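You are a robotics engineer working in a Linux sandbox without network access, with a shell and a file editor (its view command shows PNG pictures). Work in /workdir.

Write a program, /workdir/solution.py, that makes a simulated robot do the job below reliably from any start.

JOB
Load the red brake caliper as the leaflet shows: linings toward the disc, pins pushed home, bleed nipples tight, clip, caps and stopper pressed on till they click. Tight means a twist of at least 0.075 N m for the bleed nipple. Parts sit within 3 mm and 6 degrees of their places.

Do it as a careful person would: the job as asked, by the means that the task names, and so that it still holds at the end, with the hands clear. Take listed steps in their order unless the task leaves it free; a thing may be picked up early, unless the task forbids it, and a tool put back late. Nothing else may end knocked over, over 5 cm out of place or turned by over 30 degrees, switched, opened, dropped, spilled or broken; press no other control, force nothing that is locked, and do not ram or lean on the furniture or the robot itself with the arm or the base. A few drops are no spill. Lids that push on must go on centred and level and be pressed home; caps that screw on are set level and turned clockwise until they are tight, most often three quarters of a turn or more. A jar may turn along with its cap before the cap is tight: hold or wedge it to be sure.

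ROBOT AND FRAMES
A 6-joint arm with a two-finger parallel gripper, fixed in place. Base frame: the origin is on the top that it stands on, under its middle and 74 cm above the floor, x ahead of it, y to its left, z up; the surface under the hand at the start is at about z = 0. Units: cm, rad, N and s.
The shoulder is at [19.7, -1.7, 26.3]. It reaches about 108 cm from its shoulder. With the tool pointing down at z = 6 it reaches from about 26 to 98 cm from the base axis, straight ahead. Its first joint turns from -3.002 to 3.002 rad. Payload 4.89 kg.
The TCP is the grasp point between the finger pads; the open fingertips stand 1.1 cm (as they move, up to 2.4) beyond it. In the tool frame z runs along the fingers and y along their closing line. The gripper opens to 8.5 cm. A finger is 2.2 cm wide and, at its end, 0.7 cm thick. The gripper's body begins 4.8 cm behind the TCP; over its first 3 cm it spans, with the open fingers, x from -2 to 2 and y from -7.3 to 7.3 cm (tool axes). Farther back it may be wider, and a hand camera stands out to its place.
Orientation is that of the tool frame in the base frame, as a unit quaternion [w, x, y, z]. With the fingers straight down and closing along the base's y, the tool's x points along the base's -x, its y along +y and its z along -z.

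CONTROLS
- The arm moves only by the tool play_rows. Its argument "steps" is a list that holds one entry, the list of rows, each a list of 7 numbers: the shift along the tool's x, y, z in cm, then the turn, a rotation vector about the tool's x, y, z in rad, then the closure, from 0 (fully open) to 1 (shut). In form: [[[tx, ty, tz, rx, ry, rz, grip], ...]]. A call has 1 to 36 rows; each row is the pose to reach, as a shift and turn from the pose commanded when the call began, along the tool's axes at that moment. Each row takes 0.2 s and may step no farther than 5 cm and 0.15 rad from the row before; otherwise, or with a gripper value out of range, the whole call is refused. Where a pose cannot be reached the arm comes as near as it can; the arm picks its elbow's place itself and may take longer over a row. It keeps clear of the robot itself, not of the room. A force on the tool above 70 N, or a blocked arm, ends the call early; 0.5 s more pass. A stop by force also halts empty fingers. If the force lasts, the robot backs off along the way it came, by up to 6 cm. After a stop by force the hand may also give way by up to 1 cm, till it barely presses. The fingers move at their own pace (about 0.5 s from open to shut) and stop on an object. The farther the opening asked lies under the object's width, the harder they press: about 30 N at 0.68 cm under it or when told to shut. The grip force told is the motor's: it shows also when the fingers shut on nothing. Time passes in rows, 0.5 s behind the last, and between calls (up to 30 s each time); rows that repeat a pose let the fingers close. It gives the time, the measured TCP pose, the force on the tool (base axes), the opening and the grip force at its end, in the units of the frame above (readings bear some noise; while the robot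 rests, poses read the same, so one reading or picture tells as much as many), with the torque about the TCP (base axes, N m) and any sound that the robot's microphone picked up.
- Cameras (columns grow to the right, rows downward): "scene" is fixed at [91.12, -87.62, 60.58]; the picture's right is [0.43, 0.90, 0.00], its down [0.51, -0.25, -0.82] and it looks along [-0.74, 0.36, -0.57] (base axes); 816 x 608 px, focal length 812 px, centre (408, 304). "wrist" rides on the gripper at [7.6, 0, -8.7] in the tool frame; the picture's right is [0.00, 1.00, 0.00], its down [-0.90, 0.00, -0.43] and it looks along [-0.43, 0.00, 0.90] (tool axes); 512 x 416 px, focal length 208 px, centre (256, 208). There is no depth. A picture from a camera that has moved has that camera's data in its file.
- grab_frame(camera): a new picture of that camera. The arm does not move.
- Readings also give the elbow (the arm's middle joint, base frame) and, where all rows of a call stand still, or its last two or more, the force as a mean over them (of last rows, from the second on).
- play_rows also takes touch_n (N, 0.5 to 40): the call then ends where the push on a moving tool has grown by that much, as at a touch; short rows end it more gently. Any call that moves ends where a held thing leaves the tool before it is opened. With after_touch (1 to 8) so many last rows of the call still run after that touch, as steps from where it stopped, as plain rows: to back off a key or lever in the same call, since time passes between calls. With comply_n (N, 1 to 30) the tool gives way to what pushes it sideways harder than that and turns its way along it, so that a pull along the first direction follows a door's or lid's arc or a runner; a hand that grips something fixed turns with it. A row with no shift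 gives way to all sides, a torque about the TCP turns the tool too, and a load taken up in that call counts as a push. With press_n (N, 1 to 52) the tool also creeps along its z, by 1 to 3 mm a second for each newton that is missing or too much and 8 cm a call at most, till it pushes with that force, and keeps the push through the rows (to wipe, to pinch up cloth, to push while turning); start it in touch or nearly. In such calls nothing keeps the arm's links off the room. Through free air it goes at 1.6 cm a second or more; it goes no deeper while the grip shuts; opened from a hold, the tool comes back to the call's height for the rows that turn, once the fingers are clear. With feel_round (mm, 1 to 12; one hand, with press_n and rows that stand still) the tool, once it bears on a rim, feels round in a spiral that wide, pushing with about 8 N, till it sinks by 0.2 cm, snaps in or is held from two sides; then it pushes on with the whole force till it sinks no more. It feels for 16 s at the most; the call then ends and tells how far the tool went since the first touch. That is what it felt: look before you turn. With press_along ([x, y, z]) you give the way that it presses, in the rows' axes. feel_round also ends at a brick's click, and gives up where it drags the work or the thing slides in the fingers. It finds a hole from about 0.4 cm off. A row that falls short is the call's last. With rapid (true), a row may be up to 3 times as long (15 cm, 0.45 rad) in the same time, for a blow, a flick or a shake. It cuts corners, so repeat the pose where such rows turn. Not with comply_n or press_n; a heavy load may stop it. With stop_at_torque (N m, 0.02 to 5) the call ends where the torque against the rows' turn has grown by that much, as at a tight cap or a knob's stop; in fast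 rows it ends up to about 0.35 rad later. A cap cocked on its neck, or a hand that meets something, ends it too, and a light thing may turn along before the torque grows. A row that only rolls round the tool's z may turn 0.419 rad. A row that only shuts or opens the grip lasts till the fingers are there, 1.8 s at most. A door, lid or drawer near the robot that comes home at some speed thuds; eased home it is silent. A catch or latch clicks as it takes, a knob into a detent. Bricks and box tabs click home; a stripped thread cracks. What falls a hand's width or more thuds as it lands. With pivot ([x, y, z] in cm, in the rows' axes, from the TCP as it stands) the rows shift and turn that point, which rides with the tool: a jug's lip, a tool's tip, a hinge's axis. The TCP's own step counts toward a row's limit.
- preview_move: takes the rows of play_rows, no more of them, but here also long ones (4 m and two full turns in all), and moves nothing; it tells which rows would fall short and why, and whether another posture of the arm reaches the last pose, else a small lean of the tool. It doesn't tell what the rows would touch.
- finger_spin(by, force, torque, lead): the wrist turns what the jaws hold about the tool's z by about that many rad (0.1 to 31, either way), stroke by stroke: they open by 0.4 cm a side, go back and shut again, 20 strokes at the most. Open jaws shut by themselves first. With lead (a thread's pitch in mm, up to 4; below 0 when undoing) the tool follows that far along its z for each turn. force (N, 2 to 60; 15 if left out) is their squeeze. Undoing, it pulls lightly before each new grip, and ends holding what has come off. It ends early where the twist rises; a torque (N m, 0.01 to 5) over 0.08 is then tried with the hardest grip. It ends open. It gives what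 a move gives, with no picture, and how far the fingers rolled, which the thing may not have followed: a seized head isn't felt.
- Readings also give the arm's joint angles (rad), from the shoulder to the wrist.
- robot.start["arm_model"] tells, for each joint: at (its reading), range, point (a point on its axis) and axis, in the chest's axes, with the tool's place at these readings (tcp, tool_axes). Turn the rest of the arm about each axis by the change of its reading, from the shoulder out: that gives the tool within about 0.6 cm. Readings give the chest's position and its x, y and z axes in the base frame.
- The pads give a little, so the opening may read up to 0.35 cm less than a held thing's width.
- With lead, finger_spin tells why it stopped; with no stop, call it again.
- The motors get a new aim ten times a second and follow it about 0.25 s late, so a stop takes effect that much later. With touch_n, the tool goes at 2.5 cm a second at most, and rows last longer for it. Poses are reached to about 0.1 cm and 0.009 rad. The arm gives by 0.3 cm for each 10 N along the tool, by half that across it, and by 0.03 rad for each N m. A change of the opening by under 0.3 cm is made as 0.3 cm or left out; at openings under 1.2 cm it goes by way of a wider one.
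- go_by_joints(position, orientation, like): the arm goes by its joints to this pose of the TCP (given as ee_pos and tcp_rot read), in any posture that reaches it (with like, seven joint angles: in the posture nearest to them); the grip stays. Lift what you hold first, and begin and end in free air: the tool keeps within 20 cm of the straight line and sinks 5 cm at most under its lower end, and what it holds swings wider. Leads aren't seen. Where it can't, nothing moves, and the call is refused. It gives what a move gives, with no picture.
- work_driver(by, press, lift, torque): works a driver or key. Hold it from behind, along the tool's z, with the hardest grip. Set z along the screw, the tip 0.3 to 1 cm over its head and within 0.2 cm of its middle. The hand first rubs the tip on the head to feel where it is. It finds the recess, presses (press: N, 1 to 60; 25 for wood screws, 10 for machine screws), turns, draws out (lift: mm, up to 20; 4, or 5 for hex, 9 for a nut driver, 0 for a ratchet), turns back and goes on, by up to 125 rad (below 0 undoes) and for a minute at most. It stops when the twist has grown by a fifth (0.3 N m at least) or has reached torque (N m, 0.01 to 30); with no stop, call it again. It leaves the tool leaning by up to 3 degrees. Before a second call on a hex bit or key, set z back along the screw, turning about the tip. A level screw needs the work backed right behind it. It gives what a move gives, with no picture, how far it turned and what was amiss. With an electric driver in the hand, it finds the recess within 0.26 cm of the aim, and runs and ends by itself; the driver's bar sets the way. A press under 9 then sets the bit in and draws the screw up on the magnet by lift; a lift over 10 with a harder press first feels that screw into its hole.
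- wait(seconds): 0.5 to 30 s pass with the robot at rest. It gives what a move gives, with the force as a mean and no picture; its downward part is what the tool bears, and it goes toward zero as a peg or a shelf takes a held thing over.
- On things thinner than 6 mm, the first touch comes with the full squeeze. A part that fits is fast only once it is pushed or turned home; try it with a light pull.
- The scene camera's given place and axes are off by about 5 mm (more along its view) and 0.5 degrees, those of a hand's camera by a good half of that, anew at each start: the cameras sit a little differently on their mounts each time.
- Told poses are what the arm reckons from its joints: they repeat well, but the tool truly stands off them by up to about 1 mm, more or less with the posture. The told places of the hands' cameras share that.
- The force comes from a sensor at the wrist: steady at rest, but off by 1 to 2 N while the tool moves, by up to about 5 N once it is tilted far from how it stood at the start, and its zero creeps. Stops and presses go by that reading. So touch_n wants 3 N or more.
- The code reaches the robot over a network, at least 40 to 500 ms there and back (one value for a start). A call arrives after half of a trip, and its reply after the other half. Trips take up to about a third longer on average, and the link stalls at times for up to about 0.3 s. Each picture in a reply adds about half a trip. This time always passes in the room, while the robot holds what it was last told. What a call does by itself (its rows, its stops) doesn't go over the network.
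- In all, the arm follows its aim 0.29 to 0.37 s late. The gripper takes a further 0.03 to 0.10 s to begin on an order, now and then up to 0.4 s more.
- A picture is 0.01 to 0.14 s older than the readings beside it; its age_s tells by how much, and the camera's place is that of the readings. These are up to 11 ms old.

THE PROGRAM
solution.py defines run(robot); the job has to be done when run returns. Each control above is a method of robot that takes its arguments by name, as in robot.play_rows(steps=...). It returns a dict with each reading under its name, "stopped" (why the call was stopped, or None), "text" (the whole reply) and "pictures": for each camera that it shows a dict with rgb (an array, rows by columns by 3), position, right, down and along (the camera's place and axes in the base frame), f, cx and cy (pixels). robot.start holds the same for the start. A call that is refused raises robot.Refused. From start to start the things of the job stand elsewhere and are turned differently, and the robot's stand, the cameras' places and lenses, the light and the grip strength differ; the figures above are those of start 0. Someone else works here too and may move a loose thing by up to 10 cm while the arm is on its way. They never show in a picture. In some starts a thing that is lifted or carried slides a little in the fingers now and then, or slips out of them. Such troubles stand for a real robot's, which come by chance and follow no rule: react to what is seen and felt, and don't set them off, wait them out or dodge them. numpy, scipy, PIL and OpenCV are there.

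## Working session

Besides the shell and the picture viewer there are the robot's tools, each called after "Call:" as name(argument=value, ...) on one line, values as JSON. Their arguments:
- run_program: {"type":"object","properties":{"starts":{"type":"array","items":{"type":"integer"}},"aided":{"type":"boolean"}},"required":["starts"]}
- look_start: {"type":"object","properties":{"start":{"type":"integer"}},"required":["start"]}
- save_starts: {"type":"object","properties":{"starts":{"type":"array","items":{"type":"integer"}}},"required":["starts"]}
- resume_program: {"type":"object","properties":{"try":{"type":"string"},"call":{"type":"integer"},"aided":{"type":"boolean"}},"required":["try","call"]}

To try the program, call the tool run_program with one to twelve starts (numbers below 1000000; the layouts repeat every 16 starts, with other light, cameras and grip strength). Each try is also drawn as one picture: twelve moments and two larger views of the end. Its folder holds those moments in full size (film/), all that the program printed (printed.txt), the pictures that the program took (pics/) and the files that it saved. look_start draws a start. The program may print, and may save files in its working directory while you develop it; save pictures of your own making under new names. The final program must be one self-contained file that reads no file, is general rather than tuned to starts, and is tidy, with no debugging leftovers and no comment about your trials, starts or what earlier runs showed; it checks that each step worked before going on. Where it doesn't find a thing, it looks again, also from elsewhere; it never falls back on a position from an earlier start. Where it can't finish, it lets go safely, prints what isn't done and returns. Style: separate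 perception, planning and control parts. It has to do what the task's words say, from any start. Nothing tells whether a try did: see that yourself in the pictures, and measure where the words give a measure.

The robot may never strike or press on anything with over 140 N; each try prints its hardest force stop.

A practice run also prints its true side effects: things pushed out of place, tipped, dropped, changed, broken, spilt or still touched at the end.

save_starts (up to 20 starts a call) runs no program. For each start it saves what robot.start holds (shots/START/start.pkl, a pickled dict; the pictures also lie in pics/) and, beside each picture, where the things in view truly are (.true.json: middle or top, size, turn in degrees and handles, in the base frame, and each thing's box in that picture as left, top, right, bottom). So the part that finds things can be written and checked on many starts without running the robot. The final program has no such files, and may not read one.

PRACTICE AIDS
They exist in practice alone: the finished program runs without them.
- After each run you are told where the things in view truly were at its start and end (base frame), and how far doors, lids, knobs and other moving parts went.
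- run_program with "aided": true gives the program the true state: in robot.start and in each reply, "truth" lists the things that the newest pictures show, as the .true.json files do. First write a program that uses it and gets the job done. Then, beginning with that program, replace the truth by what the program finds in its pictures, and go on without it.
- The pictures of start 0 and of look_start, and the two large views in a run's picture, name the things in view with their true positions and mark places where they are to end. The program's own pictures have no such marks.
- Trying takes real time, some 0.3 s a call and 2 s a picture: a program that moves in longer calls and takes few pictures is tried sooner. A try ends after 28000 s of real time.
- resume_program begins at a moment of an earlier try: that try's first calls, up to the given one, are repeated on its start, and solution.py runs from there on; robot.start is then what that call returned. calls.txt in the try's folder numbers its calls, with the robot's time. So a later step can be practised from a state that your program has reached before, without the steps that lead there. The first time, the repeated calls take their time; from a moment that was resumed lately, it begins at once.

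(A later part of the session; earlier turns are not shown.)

```bash
cd /workdir; cat src/00_head.py src/10_geometry.py src/20_models.py src/22_kinds.py
```

```text
"""Loads a brake caliper with pads, shims, pins, clip, bleed nipples, caps and stopper.

The file has five parts: geometry, models, perception, planning and control.
Lengths are in cm, angles in rad, and poses are 4 x 4 matrices in the base frame.
"""
import copy
import itertools
from contextlib import suppress
from dataclasses import dataclass, field, replace
from functools import cached_property, lru_cache

import cv2
import numpy as np
from scipy import ndimage
from scipy.spatial import ConvexHull
from scipy.spatial.transform import Rotation


class Trouble(Exception):
    """A step did not go as planned."""


class Lost(Trouble):
    """A part cannot be found."""


class Slipped(Trouble):
    """The part in hand has left the fingers."""


# ======================================================================================
# Geometry
# ======================================================================================

X, Y, Z = np.eye(3)
DEG = np.pi / 180


def rigid(rotation=np.eye(3), position=(0, 0, 0)):
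    """Poses from rotations and positions; leading axes broadcast."""
    rotation, position = np.asarray(rotation, float), np.asarray(position, float)
    pose = np.zeros(np.broadcast_shapes(rotation.shape[:-2], position.shape[:-1]) + (4, 4))
    pose[..., :3, :3], pose[..., :3, 3], pose[..., 3, 3] = rotation, position, 1
    return pose


def shift(*position):
    return rigid(position=position if len(position) == 3 else position[0])


def twist(vector):
    """Poses from six numbers each: a shift and a rotation vector."""
    vector = np.asarray(vector, float)
    rotation = Rotation.from_rotvec(vector[..., 3:].reshape(-1, 3)).as_matrix()
    return rigid(rotation.reshape(vector.shape[:-1] + (3, 3)), vector[..., :3])


def untwist(pose):
    rotation = Rotation.from_matrix(pose[..., :3, :3].reshape(-1, 3, 3)).as_rotvec()
    return np.concatenate([pose[..., :3, 3], rotation.reshape(pose.shape[:-2] + (3,))], -1)


def turn(axis, angle):
    return twist(np.multiply.outer(angle, np.r_[0, 0, 0, axis]))


def inverse(pose):
    rotation = np.swapaxes(pose[..., :3, :3], -1, -2)
    return rigid(rotation, -(rotation @ pose[..., :3, 3:])[..., 0])


def rotate(pose, vectors):
    return vectors @ np.swapaxes(pose[..., :3, :3], -1, -2)


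def transform(pose, points):
    return rotate(pose, points) + pose[..., None, :3, 3]


def nudge(pose, vector):
    """The pose shifted and turned about its own origin, along the base axes."""
    step = twist(vector)
    return rigid(step[..., :3, :3] @ pose[..., :3, :3], step[..., :3, 3] + pose[..., :3, 3])


def origin(pose):
    return pose[..., :3, 3]


def length(vectors):
    return np.linalg.norm(vectors, axis=-1)


def unit(vectors):
    return vectors / np.maximum(length(vectors), 1e-9)[..., None]


def dot(a, b):
    return (a * b).sum(-1)


def circle(count):
    return np.arange(count) * 2 * np.pi / count


def in_batches(function, items, size=200):
    """Applies a function to a long array piece by piece, which takes less memory."""
    return np.concatenate([function(items[k:k + size]) for k in range(0, max(len(items), 1), size)])


# ======================================================================================
# Models: every thing is a set of convex solids
# ======================================================================================

(TABLE, RED, PLATE, WOOD, PAPER, BLUE, LINING, STEEL, MIRROR, SPRING, BRASS, RUBBER, YELLOW,
 HAND) = range(14)


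class Solid:
    """A convex piece of one material. The edges of a sharp one can be traced in pictures."""

    def __init__(self, corners, material, sharp=True):
        self.corners, self.material, self.sharp = np.array(corners, float), material, sharp
        self.hull = ConvexHull(self.corners)
        self.planes = np.unique(self.hull.equations.round(6) + 0.0, axis=0)

    def holds(self, points, margin):
        return (points @ self.planes[:, :3].T + self.planes[:, 3]).max(-1) < margin

    def edge_samples(self, spacing):
        """Rows of point, tangent, the normals of the two faces, and length."""
        hull, rows = self.hull, []
        for face, others in enumerate(hull.neighbors):
            for corner, other in enumerate(others):
                normals = hull.equations[[face, other], :3]
                if face < other and normals[0] @ normals[1] < 0.9999:
                    a, b = self.corners[np.delete(hull.simplices[face], corner)]
                    count = int(np.ceil(length(b - a) / spacing))
                    rows += [np.r_[a + (b - a) * t, unit(b - a), *normals, length(b - a) / count]
                             for t in (np.arange(count) + 0.5) / count]
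        return np.array(rows)

    def skin_samples(self, spacing):
        """Rows of point, normal and material, spread evenly over the faces."""
        a, b, c = np.moveaxis(self.corners[self.hull.simplices], 1, 0)
        areas = np.cumsum(length(np.cross(b - a, c - a)) / 2)
        steps = np.arange(0.5, areas[-1] / spacing ** 2)
        face = np.searchsorted(areas, steps * spacing ** 2)
        s, t = np.sqrt(steps * 0.754878 % 1)[:, None], (steps * 0.569840 % 1)[:, None]
        points = (1 - s) * a[face] + s * (1 - t) * b[face] + s * t * c[face]
        return np.c_[points, self.hull.equations[face, :3], np.full(len(face), self.material)]


def box(xs, ys, zs, material, sharp=True):
    return Solid(list(itertools.product(xs, ys, zs)), material, sharp)


def ring(centre, axis, radius, sides=20):
    first = X if axis[0] == 0 else Y
    return np.add(centre, radius * rotate(turn(axis, circle(sides)), first))


def rod(start, axis, size, radius, material, sides=20, end_radius=None, sharp=True):
    end = ring(np.add(start, size * axis), axis, end_radius or radius, sides)
    return Solid(np.r_[ring(start, axis, radius, sides), end], material, sharp)


def hole(centre, axis, radius, sides=20):
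    """Edge samples for the rim of a hole in a face whose normal is the axis."""
    points = ring(centre, axis, radius, sides)
    return np.c_[points, unit(np.cross(axis, points - centre)), np.tile(axis, (sides, 2)),
                 np.full(sides, 2 * np.pi * radius / sides), np.ones(sides)]


class Shape:
    """The solids of one rigid thing, with samples of its edges and of its skin."""

    def __init__(self, solids, holes=(), spacing=0.2, creases=True):
        self.solids, self.holes, self.spacing, self.creases = solids, holes, spacing, creases
        self.corners = np.concatenate([solid.corners for solid in solids])
        self.radius = length(self.corners).max()
        self.round = max(np.ptp(self.corners[:, :2], axis=0)) < 2

    def _exposed(self, solid, rows):
        buried = [other.holds(rows[:, :3], 0.01) for other in self.solids if other is not solid]
        return rows[~np.any(buried, axis=0)] if buried else rows

    @cached_property
    def edges(self):
        """Edge samples; the last column tells whether an edge shows off the outline, too."""
        rows = np.concatenate([self._exposed(solid, solid.edge_samples(self.spacing))
                               for solid in self.solids if solid.sharp])
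        crease = self.creases & (dot(rows[:, 6:9], rows[:, 9:12]) < 0.7)
        if not self.creases:
            rows, crease = rows[rows[:, 2] > 0.05], crease[rows[:, 2] > 0.05]
        return np.concatenate([np.c_[rows, crease], *self.holes])

    @cached_property
    def feet(self):
        """Points on which the thing may rest."""
        outer = self.corners[ConvexHull(self.corners).vertices]
        return np.r_[outer[::len(outer) // 40 + 1], self.skin[::len(self.skin) // 30, :3]]

    @cached_property
    def skin(self):
        return np.concatenate([self._exposed(solid, solid.skin_samples(self.spacing))
                               for solid in self.solids])


# The bench frame lies under the caliper's middle: x toward the pin board, y toward the leaflet.
NIPPLE_PORTS, STOPPER_PORT, PORT_TOP = [(5.5, 3.7), (5.5, -3.7)], (-5.5, -3.7), 7.22
RACK_X, PAD_SLOTS, SHIM_SLOTS = -18.5, (-4.1, 0.7), (5.7, 9.9)
PIN_RESTS, HOLDER_HOLES = (15, 18.6), [(x, -4.8, 2.1) for x in (15, 18.5, 22)]


def _caliper():
    solids = [box((-9, 9), (-7.8, 7.8), (0, 0.6), PLATE),
              box((4.2, 7.8), (-7.5, -5.3), (0.6, 0.62), PAPER, False),
              box((-3.9, 3.9), (-0.58, 0.58), (0.6, 5.4), STEEL)]
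    for s in (-1, 1):
        solids += [box((-6.5, 6.5), (2.4 * s, 5.1 * s), (0.6, 6.2), RED, False),
                   box((4 * s, 6.5 * s), (-2.4, 2.4), (0.6, 6.2), RED, False)]
        for x in (-2.4, 2.4):
            solids += [rod((x * 0.85, 5.1 * s, 3.6), s * Y, 0.55, 1.9, RED, 12, sharp=False),
                       rod((x, 2.65 * s, 7.7), s * Y, 0.92, 0.8, RED, 12, sharp=False),
                       box((x - 0.8, x + 0.8), (2.65 * s, 3.57 * s), (6.2, 7.7), RED, False)]
    return solids + [rod((*port, 5), Z, PORT_TOP - 5, 0.95, RED, sharp=False)
                     for port in (*NIPPLE_PORTS, STOPPER_PORT)]


def _rack():
    walls = [(y + s * half, y + s * (half + 0.6)) for s in (-1, 1)
             for slots, half in ((PAD_SLOTS, 0.83), (SHIM_SLOTS, 0.18)) for y in slots]
    return ([box((RACK_X - 5.2, RACK_X + 5.2), (-6.8, 12.8), (0, 0.8), WOOD)]
            + [box((RACK_X - 3.1, RACK_X + 3.1), ys, (0.8, 2.5), WOOD, False) for ys in walls])


def _pin_board():
    solids = [box((12.7, 24.3), (-7.2, 11.2), (0, 0.8), WOOD),
              box((13.7, 23.3), (-5.8, -3.8), (0.8, 2.1), WOOD, False)]
    for ys in ((4.1, 4.7), (7.9, 8.5)):
        solids += [box((21.1, 23.1), ys, (0.8, 2.2), WOOD, False)]
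        for x in PIN_RESTS:
            solids += [box((x - 0.9, x + 0.9), ys, (0.8, 2), WOOD, False)]
            solids += [box((x + 0.35 * s, x + 0.9 * s), ys, (2, 2.5), WOOD, False) for s in (-1, 1)]
    return solids


def _eared_plate(front, back, bottom, material, *extras):
    """What pads and shims share: a plate with two pierced ears."""
    def slab(outline):
        return Solid([(x, y, bottom + z) for x, _, z in outline for y in (front, back)], material)

    solids = [slab([(s * x, 0, z) for s in (-1, 1)
                    for x, z in ((3.65, 0), (3.9, 0.25), (3.9, 4.95), (3.65, 5.2))])]
    solids += [slab([*ring((x, 0, 5.7), Y, 0.8), (x - 0.8, 0, 5.1), (x + 0.8, 0, 5.1)])
               for x in (-2.4, 2.4)]
    holes = [hole((x, y, bottom + 5.7), side * Y, 0.5, 12)
             for x in (-2.4, 2.4) for y, side in ((front, -1), (back, 1))]
    return Shape(solids + list(extras), holes, 0.4)


BENCH = Shape(_caliper() + _rack() + _pin_board(),
              [hole((*port, PORT_TOP), Z, 0.57) for port in (*NIPPLE_PORTS, STOPPER_PORT)]
              + [hole(centre, Z, 0.515) for centre in HOLDER_HOLES], 0.6, creases=False)
LEAFLET = Shape([Solid([(x, y, z) for x in (-21, 21) for y, z in ((0, 0), (14, 26.5), (19.3, 0))],
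                       PAPER)], spacing=2)
LEAFLET_ZONE = Shape([Solid([(x, y, z) for x in (-35, 35)
                             for y, z in ((14, 0), (28, 26.5), (40, 0))], PAPER)])
# What stands beside the bench and is to be left alone: a board, its leaflet, and another table.
NEIGHBOURS = Shape([box((38.3, 70), (-7.7, 15.7), (0, 3), WOOD),
                    Solid([(x, y, z) for x in (43, 70) for y, z in ((17, 0), (30, 27), (50, 0))], PAPER),
                    Solid([(x, y, z) for x, z in ((-43, 0), (-70, 0), (-70, 27)) for y in (-50, 50)],
                          WOOD)])
PAGE = unit(np.array([0, 14, 26.5]))
PAD = _eared_plate(0.25, 0.75, -3.25, BLUE, *[
    box((0.1 * s, 3.62 * s), (-0.75, 0.25), (-3.05, 1.75), LINING) for s in (-1, 1)])
SHIM = _eared_plate(-0.1, 0.1, -3.8, MIRROR, box((-1.1, 1.1), (-0.1, 0.1), (1.3, 3.8), MIRROR))
PIN = Shape([rod((0, 0, 3.2), Z, 1.4, 0.6, STEEL), rod((0, 0, -4), Z, 7.2, 0.3, STEEL),
             rod((0, 0, -4), -Z, 0.6, 0.3, STEEL, end_radius=0.1)], spacing=0.25)
CLIP = Shape([box((-3.1, 3.1), (-0.9, 0.9), (-0.22, -0.1), SPRING),
              box((-0.9, 0.9), (-0.9, 0.9), (-0.1, 0.9), SPRING)]
             + [box((2.85 * s, 3.1 * s), (-0.9, 0.9), (-0.9, -0.22), SPRING) for s in (-1, 1)],
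             spacing=0.28)
NIPPLE = Shape([rod((0, 0, -1.5), Z, 1, 0.475, BRASS), rod((0, 0, -0.5), Z, 1, 0.808, BRASS, 6),
                rod((0, 0, 0.5), Z, 0.95, 0.33, BRASS)])
CAP = Shape([rod((0, 0, -0.72), Z, 1.44, 0.7, RUBBER)])
STOPPER = Shape([rod((0, 0, -1.15), Z, 0.85, 0.48, YELLOW), rod((0, 0, -0.3), Z, 1.45, 0.85, YELLOW)])


def fingertip(opening):
    """How far the fingertips stand beyond the TCP."""
    return np.sqrt(5.75 ** 2 - (opening / 2 - 0.57) ** 2) - 3.3


@lru_cache(maxsize=None)
def gripper(opening):
    """The hand at an opening, in the tool frame."""
    def link(half_width, radius, *joints):
        return Solid(np.concatenate([ring((x, side * y, z), X, radius, 8) for y, z in joints
                                     for x in (-half_width, half_width)]), HAND)

    y, z, share = opening / 2, fingertip(opening), opening / 8.5
    solids = []
    for side in (-1, 1):
        elbow = (5.5 + 0.9 * share, -7 - 1.9 * share)
        solids += [box((-1.1, 1.1), (side * y, side * (y + 0.7)), (z - 3.75, z), HAND),
                   link(0.8, 0.5, (y + 0.7, z - 1.7), (y + 0.95, z - 2.8), (y + 0.9, z - 4.4)),
                   link(1.95, 0.62, (y + 0.75, z - 4.45), (1.32, -7.75)),
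                   link(1.35, 0.6, (y + 0.9, z - 4.45), (y + 2.55, z - 5.1)),
                   link(1.35, 0.65, (y + 2.55, z - 5.1), elbow),
                   link(1.35, 0.65, elbow, (3, -8.3))]
    return Shape(solids + [box((-1.7, 1.7), (-2.6, 2.6), (-9, -5), HAND),
                           rod((0, 0, -6.6), -Z, 2.2, 2.6, HAND, 12, end_radius=3.9),
                           rod((0, 0, -8.8), -Z, 15, 3.9, HAND, 12),
                           box((-5.7, -3), (-1.5, 1.5), (-12, -6), HAND),
                           box((6.3, 9.9), (-1.3, 1.3), (-10.8, -7.2), HAND, False)], spacing=0.5)


@dataclass(frozen=True)
class Faces:
    """Two opposite faces by which a part can be taken.

    They lie in a frame whose y is the closing line; `bearing` holds their extent along its x
    and z, and the fingers are aimed at the anchors.
    """
    frame: np.ndarray
    width: float
    bearing: tuple
    anchors: tuple = ((0, 0),)
    angles: int = 24
    flaw: float = 0
    bite: float = 0.35          # how far inside a finger's outline a touch holds fully

    def grips(self, shape):
        """Tool poses in the part's frame that hold well and leave it room, and their flaws."""
        (x0, x1), (z0, z1) = self.bearing
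        size, tip = np.hypot(x1 - x0, z1 - z0), fingertip(self.width)
        cell, sides = (0.2, 3) if min(x1 - x0, z1 - z0) > 3 else (0.1, 7)
        face = np.mgrid[x0:x1 + 0.01:cell, :1, z0:z1 + 0.01:cell].reshape(3, -1).T
        aims = [shift(x, 0, z) for x, z in self.anchors]
        offsets = [shift(side, 0, depth - tip) for side in np.linspace(-0.75, 0.75, sides)
                   for depth in (0.05, 0.25, 0.42, 0.58, 0.8, 1.1, 1.6)]
        tools = (np.array(aims)[:, None, None] @ turn(Y, circle(self.angles))[:, None]
                 @ np.array(offsets)).reshape(-1, 4, 4)

        def touch(tools):
            """How much of the face is covered, how well, how far apart, and how far off centre."""
            x, _, z = np.moveaxis(transform(inverse(tools), face), -1, 0)
            inset = np.minimum(1.1 - np.abs(x), np.minimum(tip - z, 3.5 - tip + z))
            covered = np.clip(1.4 * inset / self.bite - 0.4, 0, 1)
            count = covered.sum(1) + 1e-6
            middle = covered @ face / count[:, None]
            spread = (covered @ dot(face, face) / count - dot(middle, middle)).clip(0)
            return np.c_[count, covered.max(1), np.sqrt(12 * spread), np.abs(dot(covered, x) / count)]

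        def leaves_room(tools):
            skin = transform(inverse(tools), shape.skin[::len(shape.skin) // 250 + 1, :3])
            return ~np.any([solid.holds(skin, 0.1).any(1)
                            for solid in gripper(self.width + 0.3).solids], 0)

        count, hold, span, aside = in_batches(touch, tools).T
        flaws = (self.flaw + 4 * (1 - np.minimum(span / min(1.5, size), 1)) + 4 * (1 - hold)
                 + 0.5 * (1 - count / count.max()) + 0.3 * aside)
        good = (span > 0.45) & (hold > 0.6)
        good[good] = in_batches(leaves_room, self.frame @ tools[good])
        return self.frame @ tools[good], flaws[good]


@dataclass(eq=False)
class Kind:
    """A kind of part: how it can be held and laid down, and how it goes into the caliper.

    A gap is a distance before the seat, along the way in.
    """
    name: str
    shape: Shape
    faces: list
    turns: int                  # how many turns about its z leave it the same
    rests: list                 # the poses in which it lies still on a level top
    seats: list                 # its places in the bench frame
    entry: float                # the gap at which it first meets the caliper
    releases: tuple             # the gaps at which the fingers may let go
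    crown: float                # where on its z it can be pushed home
    push: float                 # the force that it may need for that
    caught: float = 0.35        # the gap under which it is past any rim
    nudge: float = 4            # the force that it may need till then
    clicks: bool = False
    captive: bool = False       # whether it cannot fall out again once it is caught
    clarity: float = 1          # how well it shows in pictures
    stores: tuple = ()          # where the bench has racks for it
    lead_in: tuple = (0, 0)     # till which gap it keeps how much farther from the disc
    way: np.ndarray = field(default_factory=lambda: -Z)

    @cached_property
    def grips(self):
        """Tool poses in the part's frame, the widths that they hold, and their flaws."""
        sets = [(*faces.grips(self.shape), faces.width) for faces in self.faces]
        tools = np.concatenate([tools for tools, _, _ in sets])
        tip_foreshortened = (self.shape is PIN) & (tools[:, 2, 0] < 0)
        return (tools, np.concatenate([np.full(len(tools), width) for tools, _, width in sets]),
                np.concatenate([flaws for _, flaws, _ in sets]) + 2 * tip_foreshortened)

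    @cached_property
    def symmetries(self):
        return turn(Z, circle(self.turns))


def _kinds():
    same, about, sideways = np.eye(4), turn(Z, np.pi), turn(Z, np.pi / 2)
    face_up, face_down, lying = turn(X, np.pi / 2), turn(X, -np.pi / 2), turn(Y, np.pi / 2)

    def rests(height, *ways):
        return [shift(0, 0, height) @ way for way in ways]

    def waist(width, low, high, aim=0, flaw=0):
        return Faces(shift(0, 0, (low + high) / 2), width,
                     ((0, 0), ((low - high) / 2, (high - low) / 2)), ((0, aim),), flaw=flaw)

    def ends(width, radius):
        return [Faces(frame, width, ((-radius, radius),) * 2, angles=1, flaw=2, bite=0.5)
                for frame in (face_up, face_down)]

    plate = ((0, 1), (0, -2.6), (-3, -0.7), (3, -0.7))
    pad = Kind(
        "pad", PAD,
        [Faces(frame, 1.5, ((-3.5, 3.5), (-3, 1.7)), plate) for frame in (same, about)]
        + [Faces(shift(0, 0.5, 0) @ frame, 7.8, ((-0.2, 0.2), (-3.2, 1.7)), ((0, 0.9), (0, -0.7)),
                 flaw=2) for frame in (sideways, sideways @ about)],
        turns=1, rests=rests(0.75, face_up, face_down),
        seats=[shift(0, -1.38, 5.25) @ about, shift(0, 1.38, 5.25)], entry=4.2,
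        releases=(0.4, 0.7, 1.1, 1.6, 2.2), crown=1.95, push=8, caught=2.3, lead_in=(2.6, 0.1),
        captive=True, stores=[shift(RACK_X, y, 4.05) for y in PAD_SLOTS])
    shim = Kind(
        "shim", SHIM,
        [Faces(same, 0.2, ((-1.1, 1.1), (1.4, 3.8)), ((0, 3),)),
         Faces(same, 0.2, ((-3.9, 3.9), (-3.8, 1.4)), plate[1:], flaw=1)],
        turns=2, rests=rests(0.1, face_up),
        seats=[shift(0, y, 5.8) for y in (-2.27, 2.27)], entry=6.5,
        releases=(0.1, 0.5, 1, 1.6, 2.2), crown=3.8, push=8, caught=2.3, lead_in=(4.5, 0.14),
        captive=True, clarity=0.4, stores=[shift(RACK_X, y, 4.6) for y in SHIM_SLOTS])
    pin = Kind(
        "pin", PIN, [waist(1.2, 3.2, 4.6), waist(0.6, -1, 2.5, flaw=3)], turns=24,
        rests=rests(0.46, turn(Y, 87.7 * DEG)),
        seats=[shift(x, -0.4, 7.7) @ face_up for x in (-2.4, 2.4)], entry=7.8,
        releases=(0.4, 1), crown=4.6, push=14, caught=1.1, nudge=8, way=Y,
        captive=True, clarity=0.7, stores=[shift(x, 6.4, 2.3) @ face_up for x in PIN_RESTS])
    clip = Kind(
        "clip", CLIP,
        [Faces(shift(0, 0, 0.4) @ sideways, 1.8, ((-0.8, 0.8), (-0.5, 0.5))),
         Faces(shift(0, 0, 0.3), 1.8, ((-0.8, 0.8), (-0.5, 0.6)), flaw=1),
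         Faces(shift(0, 0, -0.5) @ sideways, 6.2, ((-0.9, 0.9), (-0.4, 0.4)), flaw=3)],
        turns=2, rests=rests(0.9, same, face_up), seats=[shift(0, 0, 8.3)], entry=0.7,
        releases=(0, 0.3), crown=0.9, push=36, clicks=True)
    nipple = Kind(
        "bleed nipple", NIPPLE,
        [waist(1.6, -0.5, 0.5), waist(0.66, 0.5, 1.4, 0.45, 3), waist(0.95, -1.5, -0.5, -0.45, 3),
         *ends(2.95, 0.3)],
        turns=24, rests=rests(0.7, lying),
        seats=[shift(*port, 7.8) for port in NIPPLE_PORTS], entry=0.92,
        releases=(0.35, 0.5, 0.62), crown=1.45, push=0, caught=0.65)
    cap = Kind(
        "cap", CAP, [waist(1.4, -0.7, 0.7), *ends(1.45, 0.5)], turns=24,
        rests=rests(0.8, same) + rests(0.7, lying),
        seats=[shift(*port, 9.1) for port in NIPPLE_PORTS], entry=0.9, releases=(0, 0.3),
        crown=0.72, push=24, clicks=True)
    stopper = Kind(
        "stopper", STOPPER,
        [waist(1.7, -0.3, 1.1), waist(0.96, -1.1, -0.3, -0.55, 3), *ends(2.3, 0.4)], turns=24,
        rests=rests(0.87, lying), seats=[shift(*STOPPER_PORT, 7.5)], entry=0.87,
        releases=(0.15, 0.3, 0.5), crown=1.15, push=36, caught=0.55, clicks=True)
    return pad, shim, pin, clip, nipple, cap, stopper


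KINDS = _kinds()
```

```bash
cd /workdir; cat src/30_view.py src/32_edges.py src/34_parts.py src/36_bench.py
```

```text
# ======================================================================================
# Perception
# ======================================================================================

@dataclass(eq=False)
class Body:
    """A shape at a place."""
    shape: Shape
    pose: np.ndarray


class View:
    """One picture and the pose of the camera that took it."""

    def __init__(self, picture, hand=(), mount=np.eye(4), table=None):
        axes = np.transpose([picture[name] for name in ("right", "down", "along")])
        self.told = rigid(Rotation.from_matrix(axes).as_matrix(), picture["position"])
        self.camera = self.told @ mount
        self.rgb, self.hand, self.table = picture["rgb"], list(hand), table
        self.focal, self.centre = picture["f"], np.array([picture["cx"], picture["cy"]]) - 0.5
        self.size = np.array(self.rgb.shape[1::-1])

    def window(self, centre, radius):
        """The piece of the picture around a point, or None if that is out of sight."""
        pixel, depth = self.project(centre)
        if depth < 2 or not self.shows(pixel):
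            return None
        half = radius * self.focal / depth * length(self.rays(pixel)) + 8
        low = np.maximum(pixel - half, 0).astype(int)
        piece = copy.copy(self)
        piece.rgb = self.rgb[low[1]:int(pixel[1] + half), low[0]:int(pixel[0] + half)]
        piece.centre, piece.size = self.centre - low, np.array(piece.rgb.shape[1::-1])
        piece.pixels_per_cm = self.focal / depth
        return piece

    def shrunk(self, factor):
        """A coarser copy of a window whose expectation is known."""
        small = copy.copy(self)
        for name in ("rgb", "tone", "depth", "material"):
            way = cv2.INTER_AREA if name in ("rgb", "tone") else cv2.INTER_NEAREST_EXACT
            setattr(small, name, cv2.resize(getattr(self, name), None, None, factor, factor, way))
        small.focal, small.centre = self.focal * factor, (self.centre + 0.5) * factor - 0.5
        small.size = np.array(small.rgb.shape[1::-1])
        return small

    def project(self, points):
        """Pixels and depths of points."""
        local = (points - origin(self.camera)) @ self.camera[:3, :3]
        depth = local[..., 2]
        return local[..., :2] / np.maximum(depth, 0.1)[..., None] * self.focal + self.centre, depth

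    def shows(self, pixels, border=0):
        return ((pixels >= border) & (pixels <= self.size - 1 - border)).all(-1)

    def rays(self, pixels):
        """Directions through pixels, scaled to a depth of one."""
        flat = (pixels - self.centre) / self.focal
        return rotate(self.camera, np.concatenate([flat, np.ones_like(flat[..., :1])], -1))

    def render(self, bodies):
        """The depth and the material that each pixel should show."""
        slopes = [((np.arange(n) - c) / self.focal).astype(np.float32)
                  for n, c in zip(self.size, self.centre)]
        upward = self.camera[2, :3].astype(np.float32)
        fall = -(upward[0] * slopes[0] + upward[1] * slopes[1][:, None] + upward[2])
        depth = np.float32(self.camera[2, 3]) / np.maximum(fall, 1e-3)
        material = np.full(depth.shape, TABLE, np.uint8)
        for body in bodies:
            local = inverse(self.camera) @ body.pose
            for solid in body.shape.solids:
                pixels, depths = self.project(transform(body.pose, solid.corners))
                low = np.clip(np.floor(pixels.min(0)), 0, self.size).astype(int)
                high = np.clip(np.ceil(pixels.max(0)) + 1, 0, self.size).astype(int)
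                normals = rotate(local, solid.planes[:, :3])
                gaps = solid.planes[:, 3] - normals @ origin(local)
                if depths.max() < 1 or gaps.max() < 0 or (high <= low).any():
                    continue
                cols, rows = slice(low[0], high[0]), slice(low[1], high[1])
                near, far = np.zeros_like(depth[rows, cols]), depth[rows, cols].copy()
                for (a, b, c), gap in zip(normals.astype(np.float32), gaps.astype(np.float32)):
                    approach = -(a * slopes[0][cols] + (b * slopes[1][rows, None] + c))
                    if gap > 0:
                        np.maximum(near, gap / np.maximum(approach, 1e-6), out=near)
                    else:
                        np.minimum(far, gap / np.minimum(approach, -1e-6), out=far)
                hit = near < far
                depth[rows, cols][hit], material[rows, cols][hit] = near[hit], solid.material
        return depth, material

    def expect(self, bodies):
        """Notes what the picture should show, with the hand in front of it."""
        self.depth, self.material = self.render(self.hand + bodies)
        hand = np.where(self.material == HAND, self.depth, np.inf)
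        self.depth = np.minimum(self.depth, cv2.erode(hand, np.ones((5, 5), np.uint8)))
        smooth = cv2.GaussianBlur(np.float32(self.rgb), (0, 0), 0.6)
        grey = smooth.mean(-1, keepdims=True)
        self.tone = grey + 2.5 * cv2.GaussianBlur(smooth - grey, (0, 0), 0.6)
        return self


def sample(image, pixels):
    """The values of an image between its pixels."""
    flat = pixels.reshape(-1, 2).astype(np.float32)
    rows = np.resize(flat, (len(flat) // 1024 + 1, 1024, 2))
    values = cv2.remap(image, rows, None, cv2.INTER_LINEAR, borderMode=cv2.BORDER_REPLICATE)
    return values.reshape((-1,) + image.shape[2:])[:len(flat)].reshape(
        pixels.shape[:-1] + image.shape[2:])


def self_hidden(shape, eye, points):
    """Which points of a shape its own solids hide from an eye, all in the shape's frame."""
    sights = unit(eye - points)
    hidden = np.zeros(len(points), bool)
    for solid in shape.solids:
        gaps = points @ solid.planes[:, :3].T + solid.planes[:, 3] + 0.015
        approach = -sights @ solid.planes[:, :3].T
        enter = np.where(gaps > 0, gaps / np.maximum(approach, 1e-9), 0).max(1)
        leave = np.where(approach < 0, gaps / np.minimum(approach, -1e-9), 1e3).min(1)
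        hidden |= (enter < leave) & (enter > 0)
    return hidden


def trace(view, body, reach):
    """Matches a body's visible edges with the steps in a picture, up to `reach` pixels away.

    Gives the points, how a shift of each moves it across its edge, the misses, and weights.
    """
    edges = body.shape.edges
    eye = transform(inverse(body.pose), origin(view.camera)[None])[0]
    first, second = (dot(edges[:, k:k + 3], eye - edges[:, :3]) > 0 for k in (6, 9))
    edges = edges[(first != second) | (first & (edges[:, 13] > 0))]
    points = transform(body.pose, edges[:, :3])
    pixels, depths = view.project(points)
    keep = view.shows(pixels, reach + 2) & (sample(view.depth, pixels) > depths - 0.7)
    keep[keep] = ~self_hidden(body.shape, eye, edges[keep, :3])
    edges, points, pixels, depths = edges[keep], points[keep], pixels[keep], depths[keep]
    spans = view.project(points + rotate(body.pose, edges[:, 3:6]) * edges[:, 12:13])[0] - pixels
    along = unit(spans)
    across = along[:, ::-1] * (1, -1)
    offsets = np.arange(-reach - 1, reach + 1.1, 0.5)
    grid = (pixels[:, None, None] + offsets[:, None, None] * across[:, None, None]
            + np.array([-1, 0, 1])[:, None] * along[:, None, None])
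    profiles = sample(view.tone, grid).mean(2)
    steps = length(profiles[:, 2:] - profiles[:, :-2])
    steps *= 6 / np.sqrt(profiles.mean((1, 2)) + 10)[:, None]
    before, here, after = steps[:, :-2], steps[:, 1:-1], steps[:, 2:]
    places = offsets[2:-2] + 0.25 * (before - after) / np.minimum(before + after - 2 * here, -1e-6)
    merit = ((here >= before) & (here > after)) * here / (here + 8)
    best = np.arange(len(points)), np.argmax(merit * np.exp(-(offsets[2:-2] / reach) ** 2), 1)
    weights = merit[best] ** 2 * np.minimum(length(spans), 4) / 4
    inward = dot(across, pixels - view.centre) / view.focal
    slopes = rotate(view.camera, np.c_[across, -inward]) * (view.focal / depths)[:, None]
    return points, slopes, np.clip(places[best], -reach, reach), weights


def leverage(points, slopes, pivot):
    """How the misses change with a shift and with a turn about the pivot."""
    return np.c_[slopes, np.cross(points - pivot, slopes)]


def robust_step(rows, misses, weights, stiffness, pull, spread):
    """The least-squares step that discounts stray matches and heeds a prior."""
    step = np.zeros(rows.shape[1])
    for scale in np.geomspace(spread, 0.5, 5):
        trust = weights / (1 + ((misses - rows @ step) / scale) ** 2) ** 2
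        step = np.linalg.solve((rows.T * trust) @ rows + stiffness,
                               (rows.T * trust) @ misses + stiffness @ pull)
    return step, trust.sum() / max(weights.sum(), 1e-6)


def calibrate(views, bench, clutter):
    """Fits the bench and the camera's seat on the hand to several pictures at once."""
    stiffness = np.diag(np.r_[5, 5, 0.05, 0.001, 0.001, 0.5, [0.3] * 3, [0.006] * 3] ** -2.0)
    mount = inverse(views[0].told) @ views[0].camera
    for reach in (9, 6, 4, 3, 2, 2):
        blocks = []
        for view in views:
            if reach in (9, 3):
                view.expect([bench] + clutter)
            points, slopes, misses, weights = trace(view, bench, reach)
            seat = leverage(points, slopes, origin(view.camera)).reshape(-1, 3) @ view.camera[:3, :3]
            rows = np.c_[leverage(points, slopes, origin(bench.pose)), -seat.reshape(-1, 6)]
            blocks.append((rows, misses, weights))
        pull = np.r_[0, 0, -bench.pose[2, 3], np.cross(bench.pose[:3, 2], Z), -untwist(mount)]
        step, agreement = robust_step(*map(np.concatenate, zip(*blocks)), stiffness, pull, reach)
        bench.pose, mount = nudge(bench.pose, step[:6]), mount @ twist(step[6:])
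        for view in views:
            view.camera = view.told @ mount
    return mount, agreement


def polish(body, rounds, spread):
    """Draws a body onto the edges in pictures; `spread` is the covariance of its pose.

    Each round gives the pictures and how many pixels away an edge is sought.
    """
    before, stiffness = body.pose, np.linalg.inv(spread)
    for views, reach in rounds:
        points, slopes, misses, weights = map(
            np.concatenate, zip(*[trace(view, body, reach) for view in views]))
        pull = np.r_[origin(before) - origin(body.pose), untwist(before @ inverse(body.pose))[3:]]
        body.pose = nudge(body.pose, robust_step(leverage(points, slopes, origin(body.pose)),
                                                 misses, weights, stiffness, pull, reach)[0])


# Per material, the mean and the spread of three logarithms taken relative to the table:
# brightness, red over green, and green over blue.
COLOURS = {TABLE: ((0, 0, 0), (0.25, 0.025, 0.022)),
           RED: ((-0.75, 0.8, 0), (0.5, 0.28, 0.07)),
           PLATE: ((-0.8, 0.08, -0.09), (0.38, 0.05, 0.035)),
           WOOD: ((-0.3, 0.19, 0.12), (0.42, 0.03, 0.035)),
           PAPER: ((0.3, 0.07, -0.09), (0.25, 0.025, 0.04)),
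           BLUE: ((-0.8, -0.22, -0.38), (0.4, 0.11, 0.1)),
           LINING: ((-0.4, 0.1, -0.05), (0.33, 0.025, 0.025)),
           STEEL: ((-0.1, 0.07, -0.08), (0.5, 0.04, 0.06)),
           MIRROR: ((-0.4, 0.11, 0), (0.4, 0.05, 0.06)),
           SPRING: ((-0.65, 0.06, -0.1), (0.28, 0.025, 0.03)),
           BRASS: ((-0.35, 0.3, 0.68), (0.38, 0.06, 0.14)),
           RUBBER: ((-1.05, 0.06, -0.1), (0.27, 0.03, 0.03)),
           YELLOW: ((-0.1, 0.245, 1.0), (0.33, 0.035, 0.2)),
           HAND: ((-1.0, 0.06, -0.04), (0.55, 0.05, 0.06))}


def table_colour(views, bench):
    """The colour of the table round the bench, in pictures whose expectation is known."""
    spots = transform(bench, np.mgrid[-30:31, -20:15, :1].reshape(3, -1).T)
    colours = []
    for view in views:
        pixels = view.project(spots)[0]
        cols, rows = pixels[view.shows(pixels)].astype(int).T
        colours.append(view.rgb[rows, cols][view.material[rows, cols] == TABLE])
    return np.median(np.concatenate(colours), 0)


def evidence(view, materials):
    """Per material and pixel, from -1 to 1: is it that material rather than the expected one?"""
    smooth = cv2.GaussianBlur(np.float32(view.rgb), (0, 0), 0.8)
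    red, green, blue = cv2.split(np.log(smooth / np.float32(view.table) + 0.08))
    hues = (red + green + blue) / 3, red - green, green - blue

    def likeness(material):
        return -sum(((hue - mean) / spread) ** 2 / 2 + float(np.log(spread))
                    for hue, mean, spread in zip(hues, *COLOURS[material]))

    rival = np.zeros_like(red)
    for other in np.unique(view.material):
        near = cv2.dilate(np.uint8(view.material == other), np.ones((5, 5), np.uint8))
        rival = np.maximum(rival, near * likeness(other))
    return [np.clip((likeness(material) - rival) / 3, -1, 1) for material in materials]


def grain(image, blur):
    """How clearly each pixel lies on an edge, times the cosine and sine of twice its heading."""
    dx, dy = (cv2.Sobel(image, -1, k, 1 - k, scale=1 / 8) for k in (1, 0))
    noise = 0.16 * (image.mean(-1) + 10)
    xx, yy, xy = (cv2.GaussianBlur(dot(a, b), (0, 0), 0.7) for a, b in ((dx, dx), (dy, dy), (dx, dy)))
    strength = np.sqrt(xx + yy)
    ridge = (strength / (cv2.dilate(strength, np.ones((5, 5), np.uint8)) + 1e-3)) ** 2
    return [cv2.GaussianBlur(part * ridge / (xx + yy + noise), (0, 0), blur)
            for part in (yy - xx, -2 * xy)]


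@lru_cache(maxsize=None)
def outlooks(shape):
    """A thinned set of skin and edge samples, and from which directions each is in sight."""
    steps = np.arange(0.5, 150)
    rise, round_ = 1 - steps / 75, steps * 2.399963
    directions = np.c_[np.sqrt(1 - rise ** 2)[:, None] * np.c_[np.cos(round_), np.sin(round_)], rise]
    skin = shape.skin[np.linspace(0, len(shape.skin) - 1, 200).astype(int)]
    sights = [np.array([~self_hidden(shape, 20 * direction, rows[:, :3]) for direction in directions])
              for rows in (skin, shape.edges)]
    return directions, skin, *sights


class Clues:
    """Tells how well a shape at each of many poses would explain one picture."""

    def __init__(self, window, shape):
        view = window.shrunk(min(40 / (shape.radius * window.pixels_per_cm), 1))
        self.window, self.view, self.shape = window, view, shape
        self.directions, self.skin, self.skin_seen, self.edges_seen = outlooks(shape)
        self.materials = np.unique(self.skin[:, 6]).astype(int)
        self.colours = [cv2.merge([cv2.GaussianBlur(layer, (0, 0), 0.8), view.depth])
                        for layer in evidence(view, self.materials)]
        self.grain = cv2.merge(grain(view.tone, 0.8) + [view.depth])

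    def _project(self, local, points):
        x, y, z = np.moveaxis(np.float32(local[:, :3] @ np.c_[points, np.ones(len(points))].T), 1, 0)
        scale = np.float32(self.view.focal) / np.maximum(z, 1)
        return x * scale + float(self.view.centre[0]), y * scale + float(self.view.centre[1]), z

    def weigh(self, poses):
        """Per pose: the colour evidence, the area in sight, the edge evidence, their length."""
        local = inverse(self.view.camera) @ poses
        eyes = origin(inverse(local))
        side = np.argmax(eyes @ self.directions.T, 1)

        def facing(rows, k):
            return np.float32(eyes @ rows[:, k:k + 3].T - dot(rows[:, :3], rows[:, k:k + 3]))

        agree = area = 0
        for material, image in zip(self.materials, self.colours):
            own = self.skin[:, 6] == material
            x, y, z = self._project(local, self.skin[own, :3])
            found = cv2.remap(image, x, y, cv2.INTER_LINEAR)
            size = (np.maximum(facing(self.skin[own], 3), 0) / np.maximum(z, 1) ** 3
                    * (found[..., 1] > z - 0.4) * self.skin_seen[:, own][side])
            agree, area = agree + dot(size, found[..., 0]), area + size.sum(1)
        patch = (self.view.focal * self.shape.spacing) ** 2 * len(self.shape.skin) / len(self.skin)
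        edges = self.shape.edges
        x, y, z = self._project(local, edges[:, :3])
        dx, dy, _ = self._project(local, edges[:, :3] + edges[:, 3:6] * edges[:, 12:13])
        dx, dy, found = dx - x, dy - y, cv2.remap(self.grain, x, y, cv2.INTER_LINEAR)
        first, second = facing(edges, 6) > 0, facing(edges, 9) > 0
        drawn = (((first != second) | (first & (edges[:, 13] > 0)))
                 & (found[..., 2] > z - 0.4) & self.edges_seen[side])
        span = np.hypot(dx, dy) + 1e-6
        match = (found[..., 0] * (dx * dx - dy * dy) + found[..., 1] * 2 * dx * dy) / span
        return np.stack([agree * patch, area * patch, dot(match, drawn), dot(span, drawn)], -1)


def merit(clues, poses):
    """The support for each pose in all pictures, in pixels, and the most that it could get."""
    agree, area, match, span = sum(clue.weigh(poses) for clue in clues).T
    worth = 1.2 * np.sqrt(area.mean() / len(clues)) ** 0.7
    return agree + worth * (match - 0.15 * span), area + worth * 0.5 * span + 150


def refine(clues, pose, spread):
    """A pose drawn onto the edges in the pictures, first in their coarse copies."""
    body = Body(clues[0].shape, pose)
    polish(body, [([clue.view for clue in clues], 3)]
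           + [([clue.window for clue in clues], reach) for reach in (3, 2, 2)], spread)
    return body.pose


def best_views(views, centre, radius, bodies, count, share=0.5):
    """Windows round a point in the nearest pictures that show more than a share of the place."""
    windows = []
    for view in sorted(views, key=lambda view: length(origin(view.camera) - centre)):
        window = view.window(centre, radius)
        if window and len(windows) < count:
            pixels, depths = window.project(centre + 0.5 * np.r_[np.eye(3), -np.eye(3)[:2]])
            if (sample(window.expect(bodies).depth, pixels) > depths - 0.5).mean() > share:
                windows.append(window)
    return windows


def lying_poses(shape, terrain, centre, scatter, count, dice):
    """Random ways in which a shape may have come to rest near a point."""
    sides = np.r_[turn(X, circle(4)), turn(Y, np.array([-90, 90]) * DEG)]
    lean = dice.normal(size=(count, 3)) * dice.choice([0.03, 0.1, 0.5], (count, 1))
    poses = (twist(np.c_[centre + scatter * dice.normal(size=(count, 3)), lean])
             @ turn(Z, dice.uniform(0, 2 * np.pi, count)) @ sides[dice.integers(6, size=count)])
    poses[:, 2, 3] -= terrain.above(transform(poses, shape.feet), terrain.narrowed).min(1)
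    return poses


def climb(shape, rate, poses, stride):
    """A few good poses, reached by random steps from the best of many."""
    dice, scores = np.random.default_rng(0), rate(poses)
    for count, size in zip((32, 32, 16, 16, 8, 8, 8, 4, 4, 4), np.geomspace(stride, 0.04, 10)):
        kept = distinct(shape, poses[np.argsort(-scores)], count)
        sizes = size * np.r_[1, 1, 0.5, np.full(3, 1.5 / shape.radius)] * shape.radius ** 0.4
        steps = dice.normal(size=(len(kept), 400 // count, 6)) * sizes
        steps *= dice.random(steps.shape) < 0.6
        steps[:, 0] = 0
        tried = nudge(kept[:, None], steps)
        rated = rate(tried.reshape(-1, 4, 4)).reshape(len(kept), -1)
        poses, scores = tried[np.arange(len(kept)), rated.argmax(1)], rated.max(1)
    return poses


def variants(shape, pose):
    """Poses that are easily mistaken for a given one: slid along its axes, or turned over."""
    slides = np.linspace(-0.8, 0.8, 33)[:, None, None] * shape.radius * np.eye(3)
    flips = np.array([np.eye(4), *(turn(axis, np.pi) for axis in np.eye(3))])
    return (pose @ flips[:, None] @ shift(slides.reshape(-1, 3))).reshape(-1, 4, 4)


def locate(shape, windows, terrain, seeds, known):
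    """The pose that best explains the pictures, and its rating, up to 1."""
    clues = [Clues(window, shape) for window in windows]
    spread = np.diag([0.2] * 3 + [0.1] * 3) ** 2

    def rate(poses):
        support, most = merit(clues, poses)
        feet = transform(poses, shape.feet)
        sunk = np.maximum(-terrain.above(feet, terrain.narrowed).min(1) - 0.05, 0)
        afloat = np.maximum(terrain.above(feet, terrain.widened[2]).min(1) - 0.05, 0)
        doubt = 0.5 * np.minimum(sunk, 1.5) + 0.2 * np.minimum(afloat, 1)
        if shape is SHIM:
            doubt += 0.5 * on_edge(poses, terrain.bench)
        return support - most.mean() * doubt

    def best(poses):
        poses = np.array([refine(clues, pose, spread) for pose in poses])
        return poses[rate(poses).argmax()]

    seeds = np.concatenate([seeds, *(variants(shape, pose) for pose in known)])
    pose = best([*climb(shape, rate, seeds, 0.3), *known])
    pose = best([*climb(shape, rate, variants(shape, pose), 0.12), pose])
    return pose, rate(pose[None])[0] / merit(clues, pose[None])[1][0]


def on_edge(shims, bench):
    """From 0 to 1: how far each pose of a shim stands on edge where no slot would hold it."""
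    local = inverse(bench) @ shims
    across, along = np.abs(local[:, 0, 3] - RACK_X), local[:, 1, 3, None] - SHIM_SLOTS
    slotted = (across < 5) & (np.abs(along).min(1) < 0.6) & (np.abs(local[:, 1, 1]) > 0.98)
    return ~slotted * np.clip((0.45 - np.abs(local[:, 2, 1])) / 0.25, 0, 1)


def distinct(shape, poses, count):
    """The first poses of a list, leaving out those that nearly repeat an earlier one."""
    marks = np.c_[origin(poses) / shape.radius, poses[:, :3, 2]]
    if not shape.round:
        marks = np.c_[marks, poses[:, :3, 1]]
    free, kept = np.ones(len(poses), bool), []
    while free.any() and len(kept) < count:
        kept.append(free.argmax())
        free &= length(marks - marks[kept[-1]]) > 0.45
    return poses[kept]


def right_way_round(cap, windows):
    """Turns a cap's pose so that its open end is where the pictures show a dark middle."""
    vote = 0
    for view in windows:
        facing = unit(origin(view.camera) - origin(cap)) @ cap[:3, 2]
        middle, rim = (np.median(sample(view.tone.mean(-1), view.project(transform(
            cap, ring(0.72 * np.sign(facing) * Z, Z, radius)))[0])) + 3 for radius in (0.15, 0.56))
        vote += (abs(facing) > 0.25) * facing * np.log(middle / rim / 0.62)
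    return cap if vote >= 0 else cap @ turn(X, np.pi)


def within_bounds(bodies, spots):
    """Which points lie on the table, neither behind the leaflet nor among the neighbours."""
    local = transform(inverse(bodies[0].pose), spots) * (1, 1, 0)
    inside = (np.abs(local[..., 0] - 1) < 43) & (np.abs(local[..., 1] + 4) < 34)
    for solid in NEIGHBOURS.solids:
        inside &= ~solid.holds(local, 0.3)
    for leaflet in (body for body in bodies if body.shape is LEAFLET):
        across, behind, _ = np.moveaxis(transform(inverse(leaflet.pose), spots), -1, 0)
        inside &= behind < np.clip(np.abs(across) - 21.5, 0, 8) - 0.3
    return inside


def sightings(shape, views, bodies, terrain, count):
    """The spots on the bench where most pictures agree on a part's colours."""
    cell = 0.3
    spots = transform(bodies[0].pose, np.moveaxis(np.mgrid[-42:44:cell, -38:30:cell, :1], 0, -1)[:, :, 0])
    spots[..., 2] -= terrain.above(spots, terrain.height)
    allowed = within_bounds(bodies, spots)
    spots = spots + np.array([0.3, 0.9])[:, None, None, None] * Z
    votes, weights = 0, 0.3
    for view in views:
        view = copy.copy(view).expect(bodies)
        pixels, depths = view.project(spots)
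        seen = view.shows(pixels, 2) & (sample(view.depth, pixels) > depths - 0.3)
        weight = seen * np.minimum(25 / np.maximum(depths, 1), 2)
        colours = np.max(evidence(view, [solid.material for solid in shape.solids]), 0)
        votes, weights = votes + weight * sample(colours, pixels), weights + weight
    support = np.maximum((votes / weights).max(0) + 0.3, 0) ** 2 * allowed * (weights[0] > 1)
    support = ndimage.gaussian_filter(support, 0.3 * shape.radius / cell) * allowed
    peaks = support * (support == ndimage.maximum_filter(support, int(1.5 * shape.radius / cell)))
    order = np.argsort(-peaks, axis=None)[:count]
    return spots[1].reshape(-1, 3)[order[peaks.ravel()[order] > 0.04]]


def examine(shape, views, bodies, terrain, spot, scatter, known=()):
    """The best fit of a part near a spot, and its rating."""
    windows = best_views(views, spot, shape.radius + 2.5 * scatter + 0.5, bodies, 4)
    if not windows:
        return None, 0
    seeds = lying_poses(shape, terrain, spot, scatter, 2500, np.random.default_rng(0))
    pose, rating = locate(shape, windows, terrain, seeds, known)
    return (right_way_round(pose, windows) if shape is CAP else pose), rating


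def slide_to_best(rate, poses):
    """Slides and turns poses on the table toward the best rating."""
    dice = np.random.default_rng(0)
    for stride in np.geomspace(2.5, 0.15, 10):
        poses = poses[np.argsort(-rate(poses))[:10]]
        steps = stride * dice.normal(size=(10, 20, 6)) * (1, 1, 0, 0, 0, 0.04)
        poses = np.r_[poses, nudge(poses[:, None], steps).reshape(-1, 4, 4)]
    ratings = rate(poses)
    return poses[ratings.argmax()], ratings.max()


def spot_bench(view):
    """The bench's pose in a picture from afar, found by its colours, and a rating up to 1."""
    red, green, blue = cv2.split(np.log(cv2.GaussianBlur(np.float32(view.rgb), (0, 0), 1) + 12))
    is_red, is_blue = red - np.maximum(green, blue) > 0.45, blue - red > 0.25
    is_wood = ~is_red & (red - green > 0.09) & (green - blue > 0.13)
    is_dark = ~is_red & ~is_wood & (green < np.median(green) - 0.3)
    is_blue = cv2.dilate(np.uint8(is_blue), np.ones((7, 7), np.uint8))
    masks = cv2.GaussianBlur(np.float32(np.dstack([is_red, is_wood, is_dark, is_blue])), (0, 0), 1)
    skin = np.concatenate([BENCH.skin[::7]] + [PAD.skin[::9] + (RACK_X, y, 4, 0, 0, 0, 0)
                                               for y in PAD_SLOTS])
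    kinds = (skin[:, 6:] == (RED, WOOD, PLATE, BLUE)) * np.array([1, 0.6, 0.6, 1.5])

    def rate(poses):
        eyes = transform(inverse(poses), origin(view.camera)[None])
        facing = np.maximum(dot(unit(eyes - skin[:, :3]), skin[:, 3:6]), 0) * (skin[:, 2] > 0.1)
        pixels = view.project(transform(poses, skin[:, :3]))[0]
        hits = sample(masks, pixels) * view.shows(pixels)[..., None]
        return dot(facing, dot(hits, kinds)) / (facing @ kinds.sum(1))

    _, _, stats, centres = cv2.connectedComponentsWithStats(np.uint8(is_red))
    rays = view.rays(centres[1:][np.argsort(-stats[1:, cv2.CC_STAT_AREA])[:6]])
    rays = rays[rays[:, 2] < -0.1]
    if not len(rays):
        return None, 0
    places = (origin(view.camera) + rays * (4 - view.camera[2, 3]) / rays[:, 2:]) * (1, 1, 0)
    pose, rating = slide_to_best(rate, (shift(places)[:, None] @ turn(Z, circle(36))).reshape(-1, 4, 4))
    other, other_rating = slide_to_best(rate, np.tile(pose @ turn(Z, np.pi), (10, 1, 1)))
    return (pose, rating) if rating > other_rating else (other, other_rating)


def spot_leaflet(views, bench):
    """The leaflet's pose behind the caliper: white within the rim of its page, and not beyond."""
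    pairs = []
    for inset in (0.4, 1.2, 3):
        pairs += [(inset * PAGE + x * X, x * X - inset * Y) for x in range(-20, 21, 2)]
        pairs += [(up * PAGE + side * (21 - inset) * X, up * PAGE + side * (21 + inset) * X)
                  for up in (1, 3, 5, 7) for side in (-1, 1)]
    points, signs = np.reshape(pairs, (-1, 3)), np.tile([1, -1], len(pairs))
    views = [copy.copy(view).expect([bench]) for view in views]
    whites = [np.maximum(evidence(view, [PAPER])[0], 0) for view in views]

    def rate(poses):
        total = 0
        for view, white in zip(views, whites):
            pixels, depths = view.project(transform(poses, points))
            seen = view.shows(pixels) & (sample(view.depth, pixels) > depths - 2)
            both = np.repeat(seen[:, ::2] & seen[:, 1::2], 2, axis=1)
            total = total + (both * sample(white, pixels)) @ signs
        return total

    grid = np.mgrid[-16:17:4, 12:28:1.5, :1, :1, :1, -0.3:0.31:0.1].reshape(6, -1).T
    return slide_to_best(rate, bench.pose @ twist(grid))[0]
```

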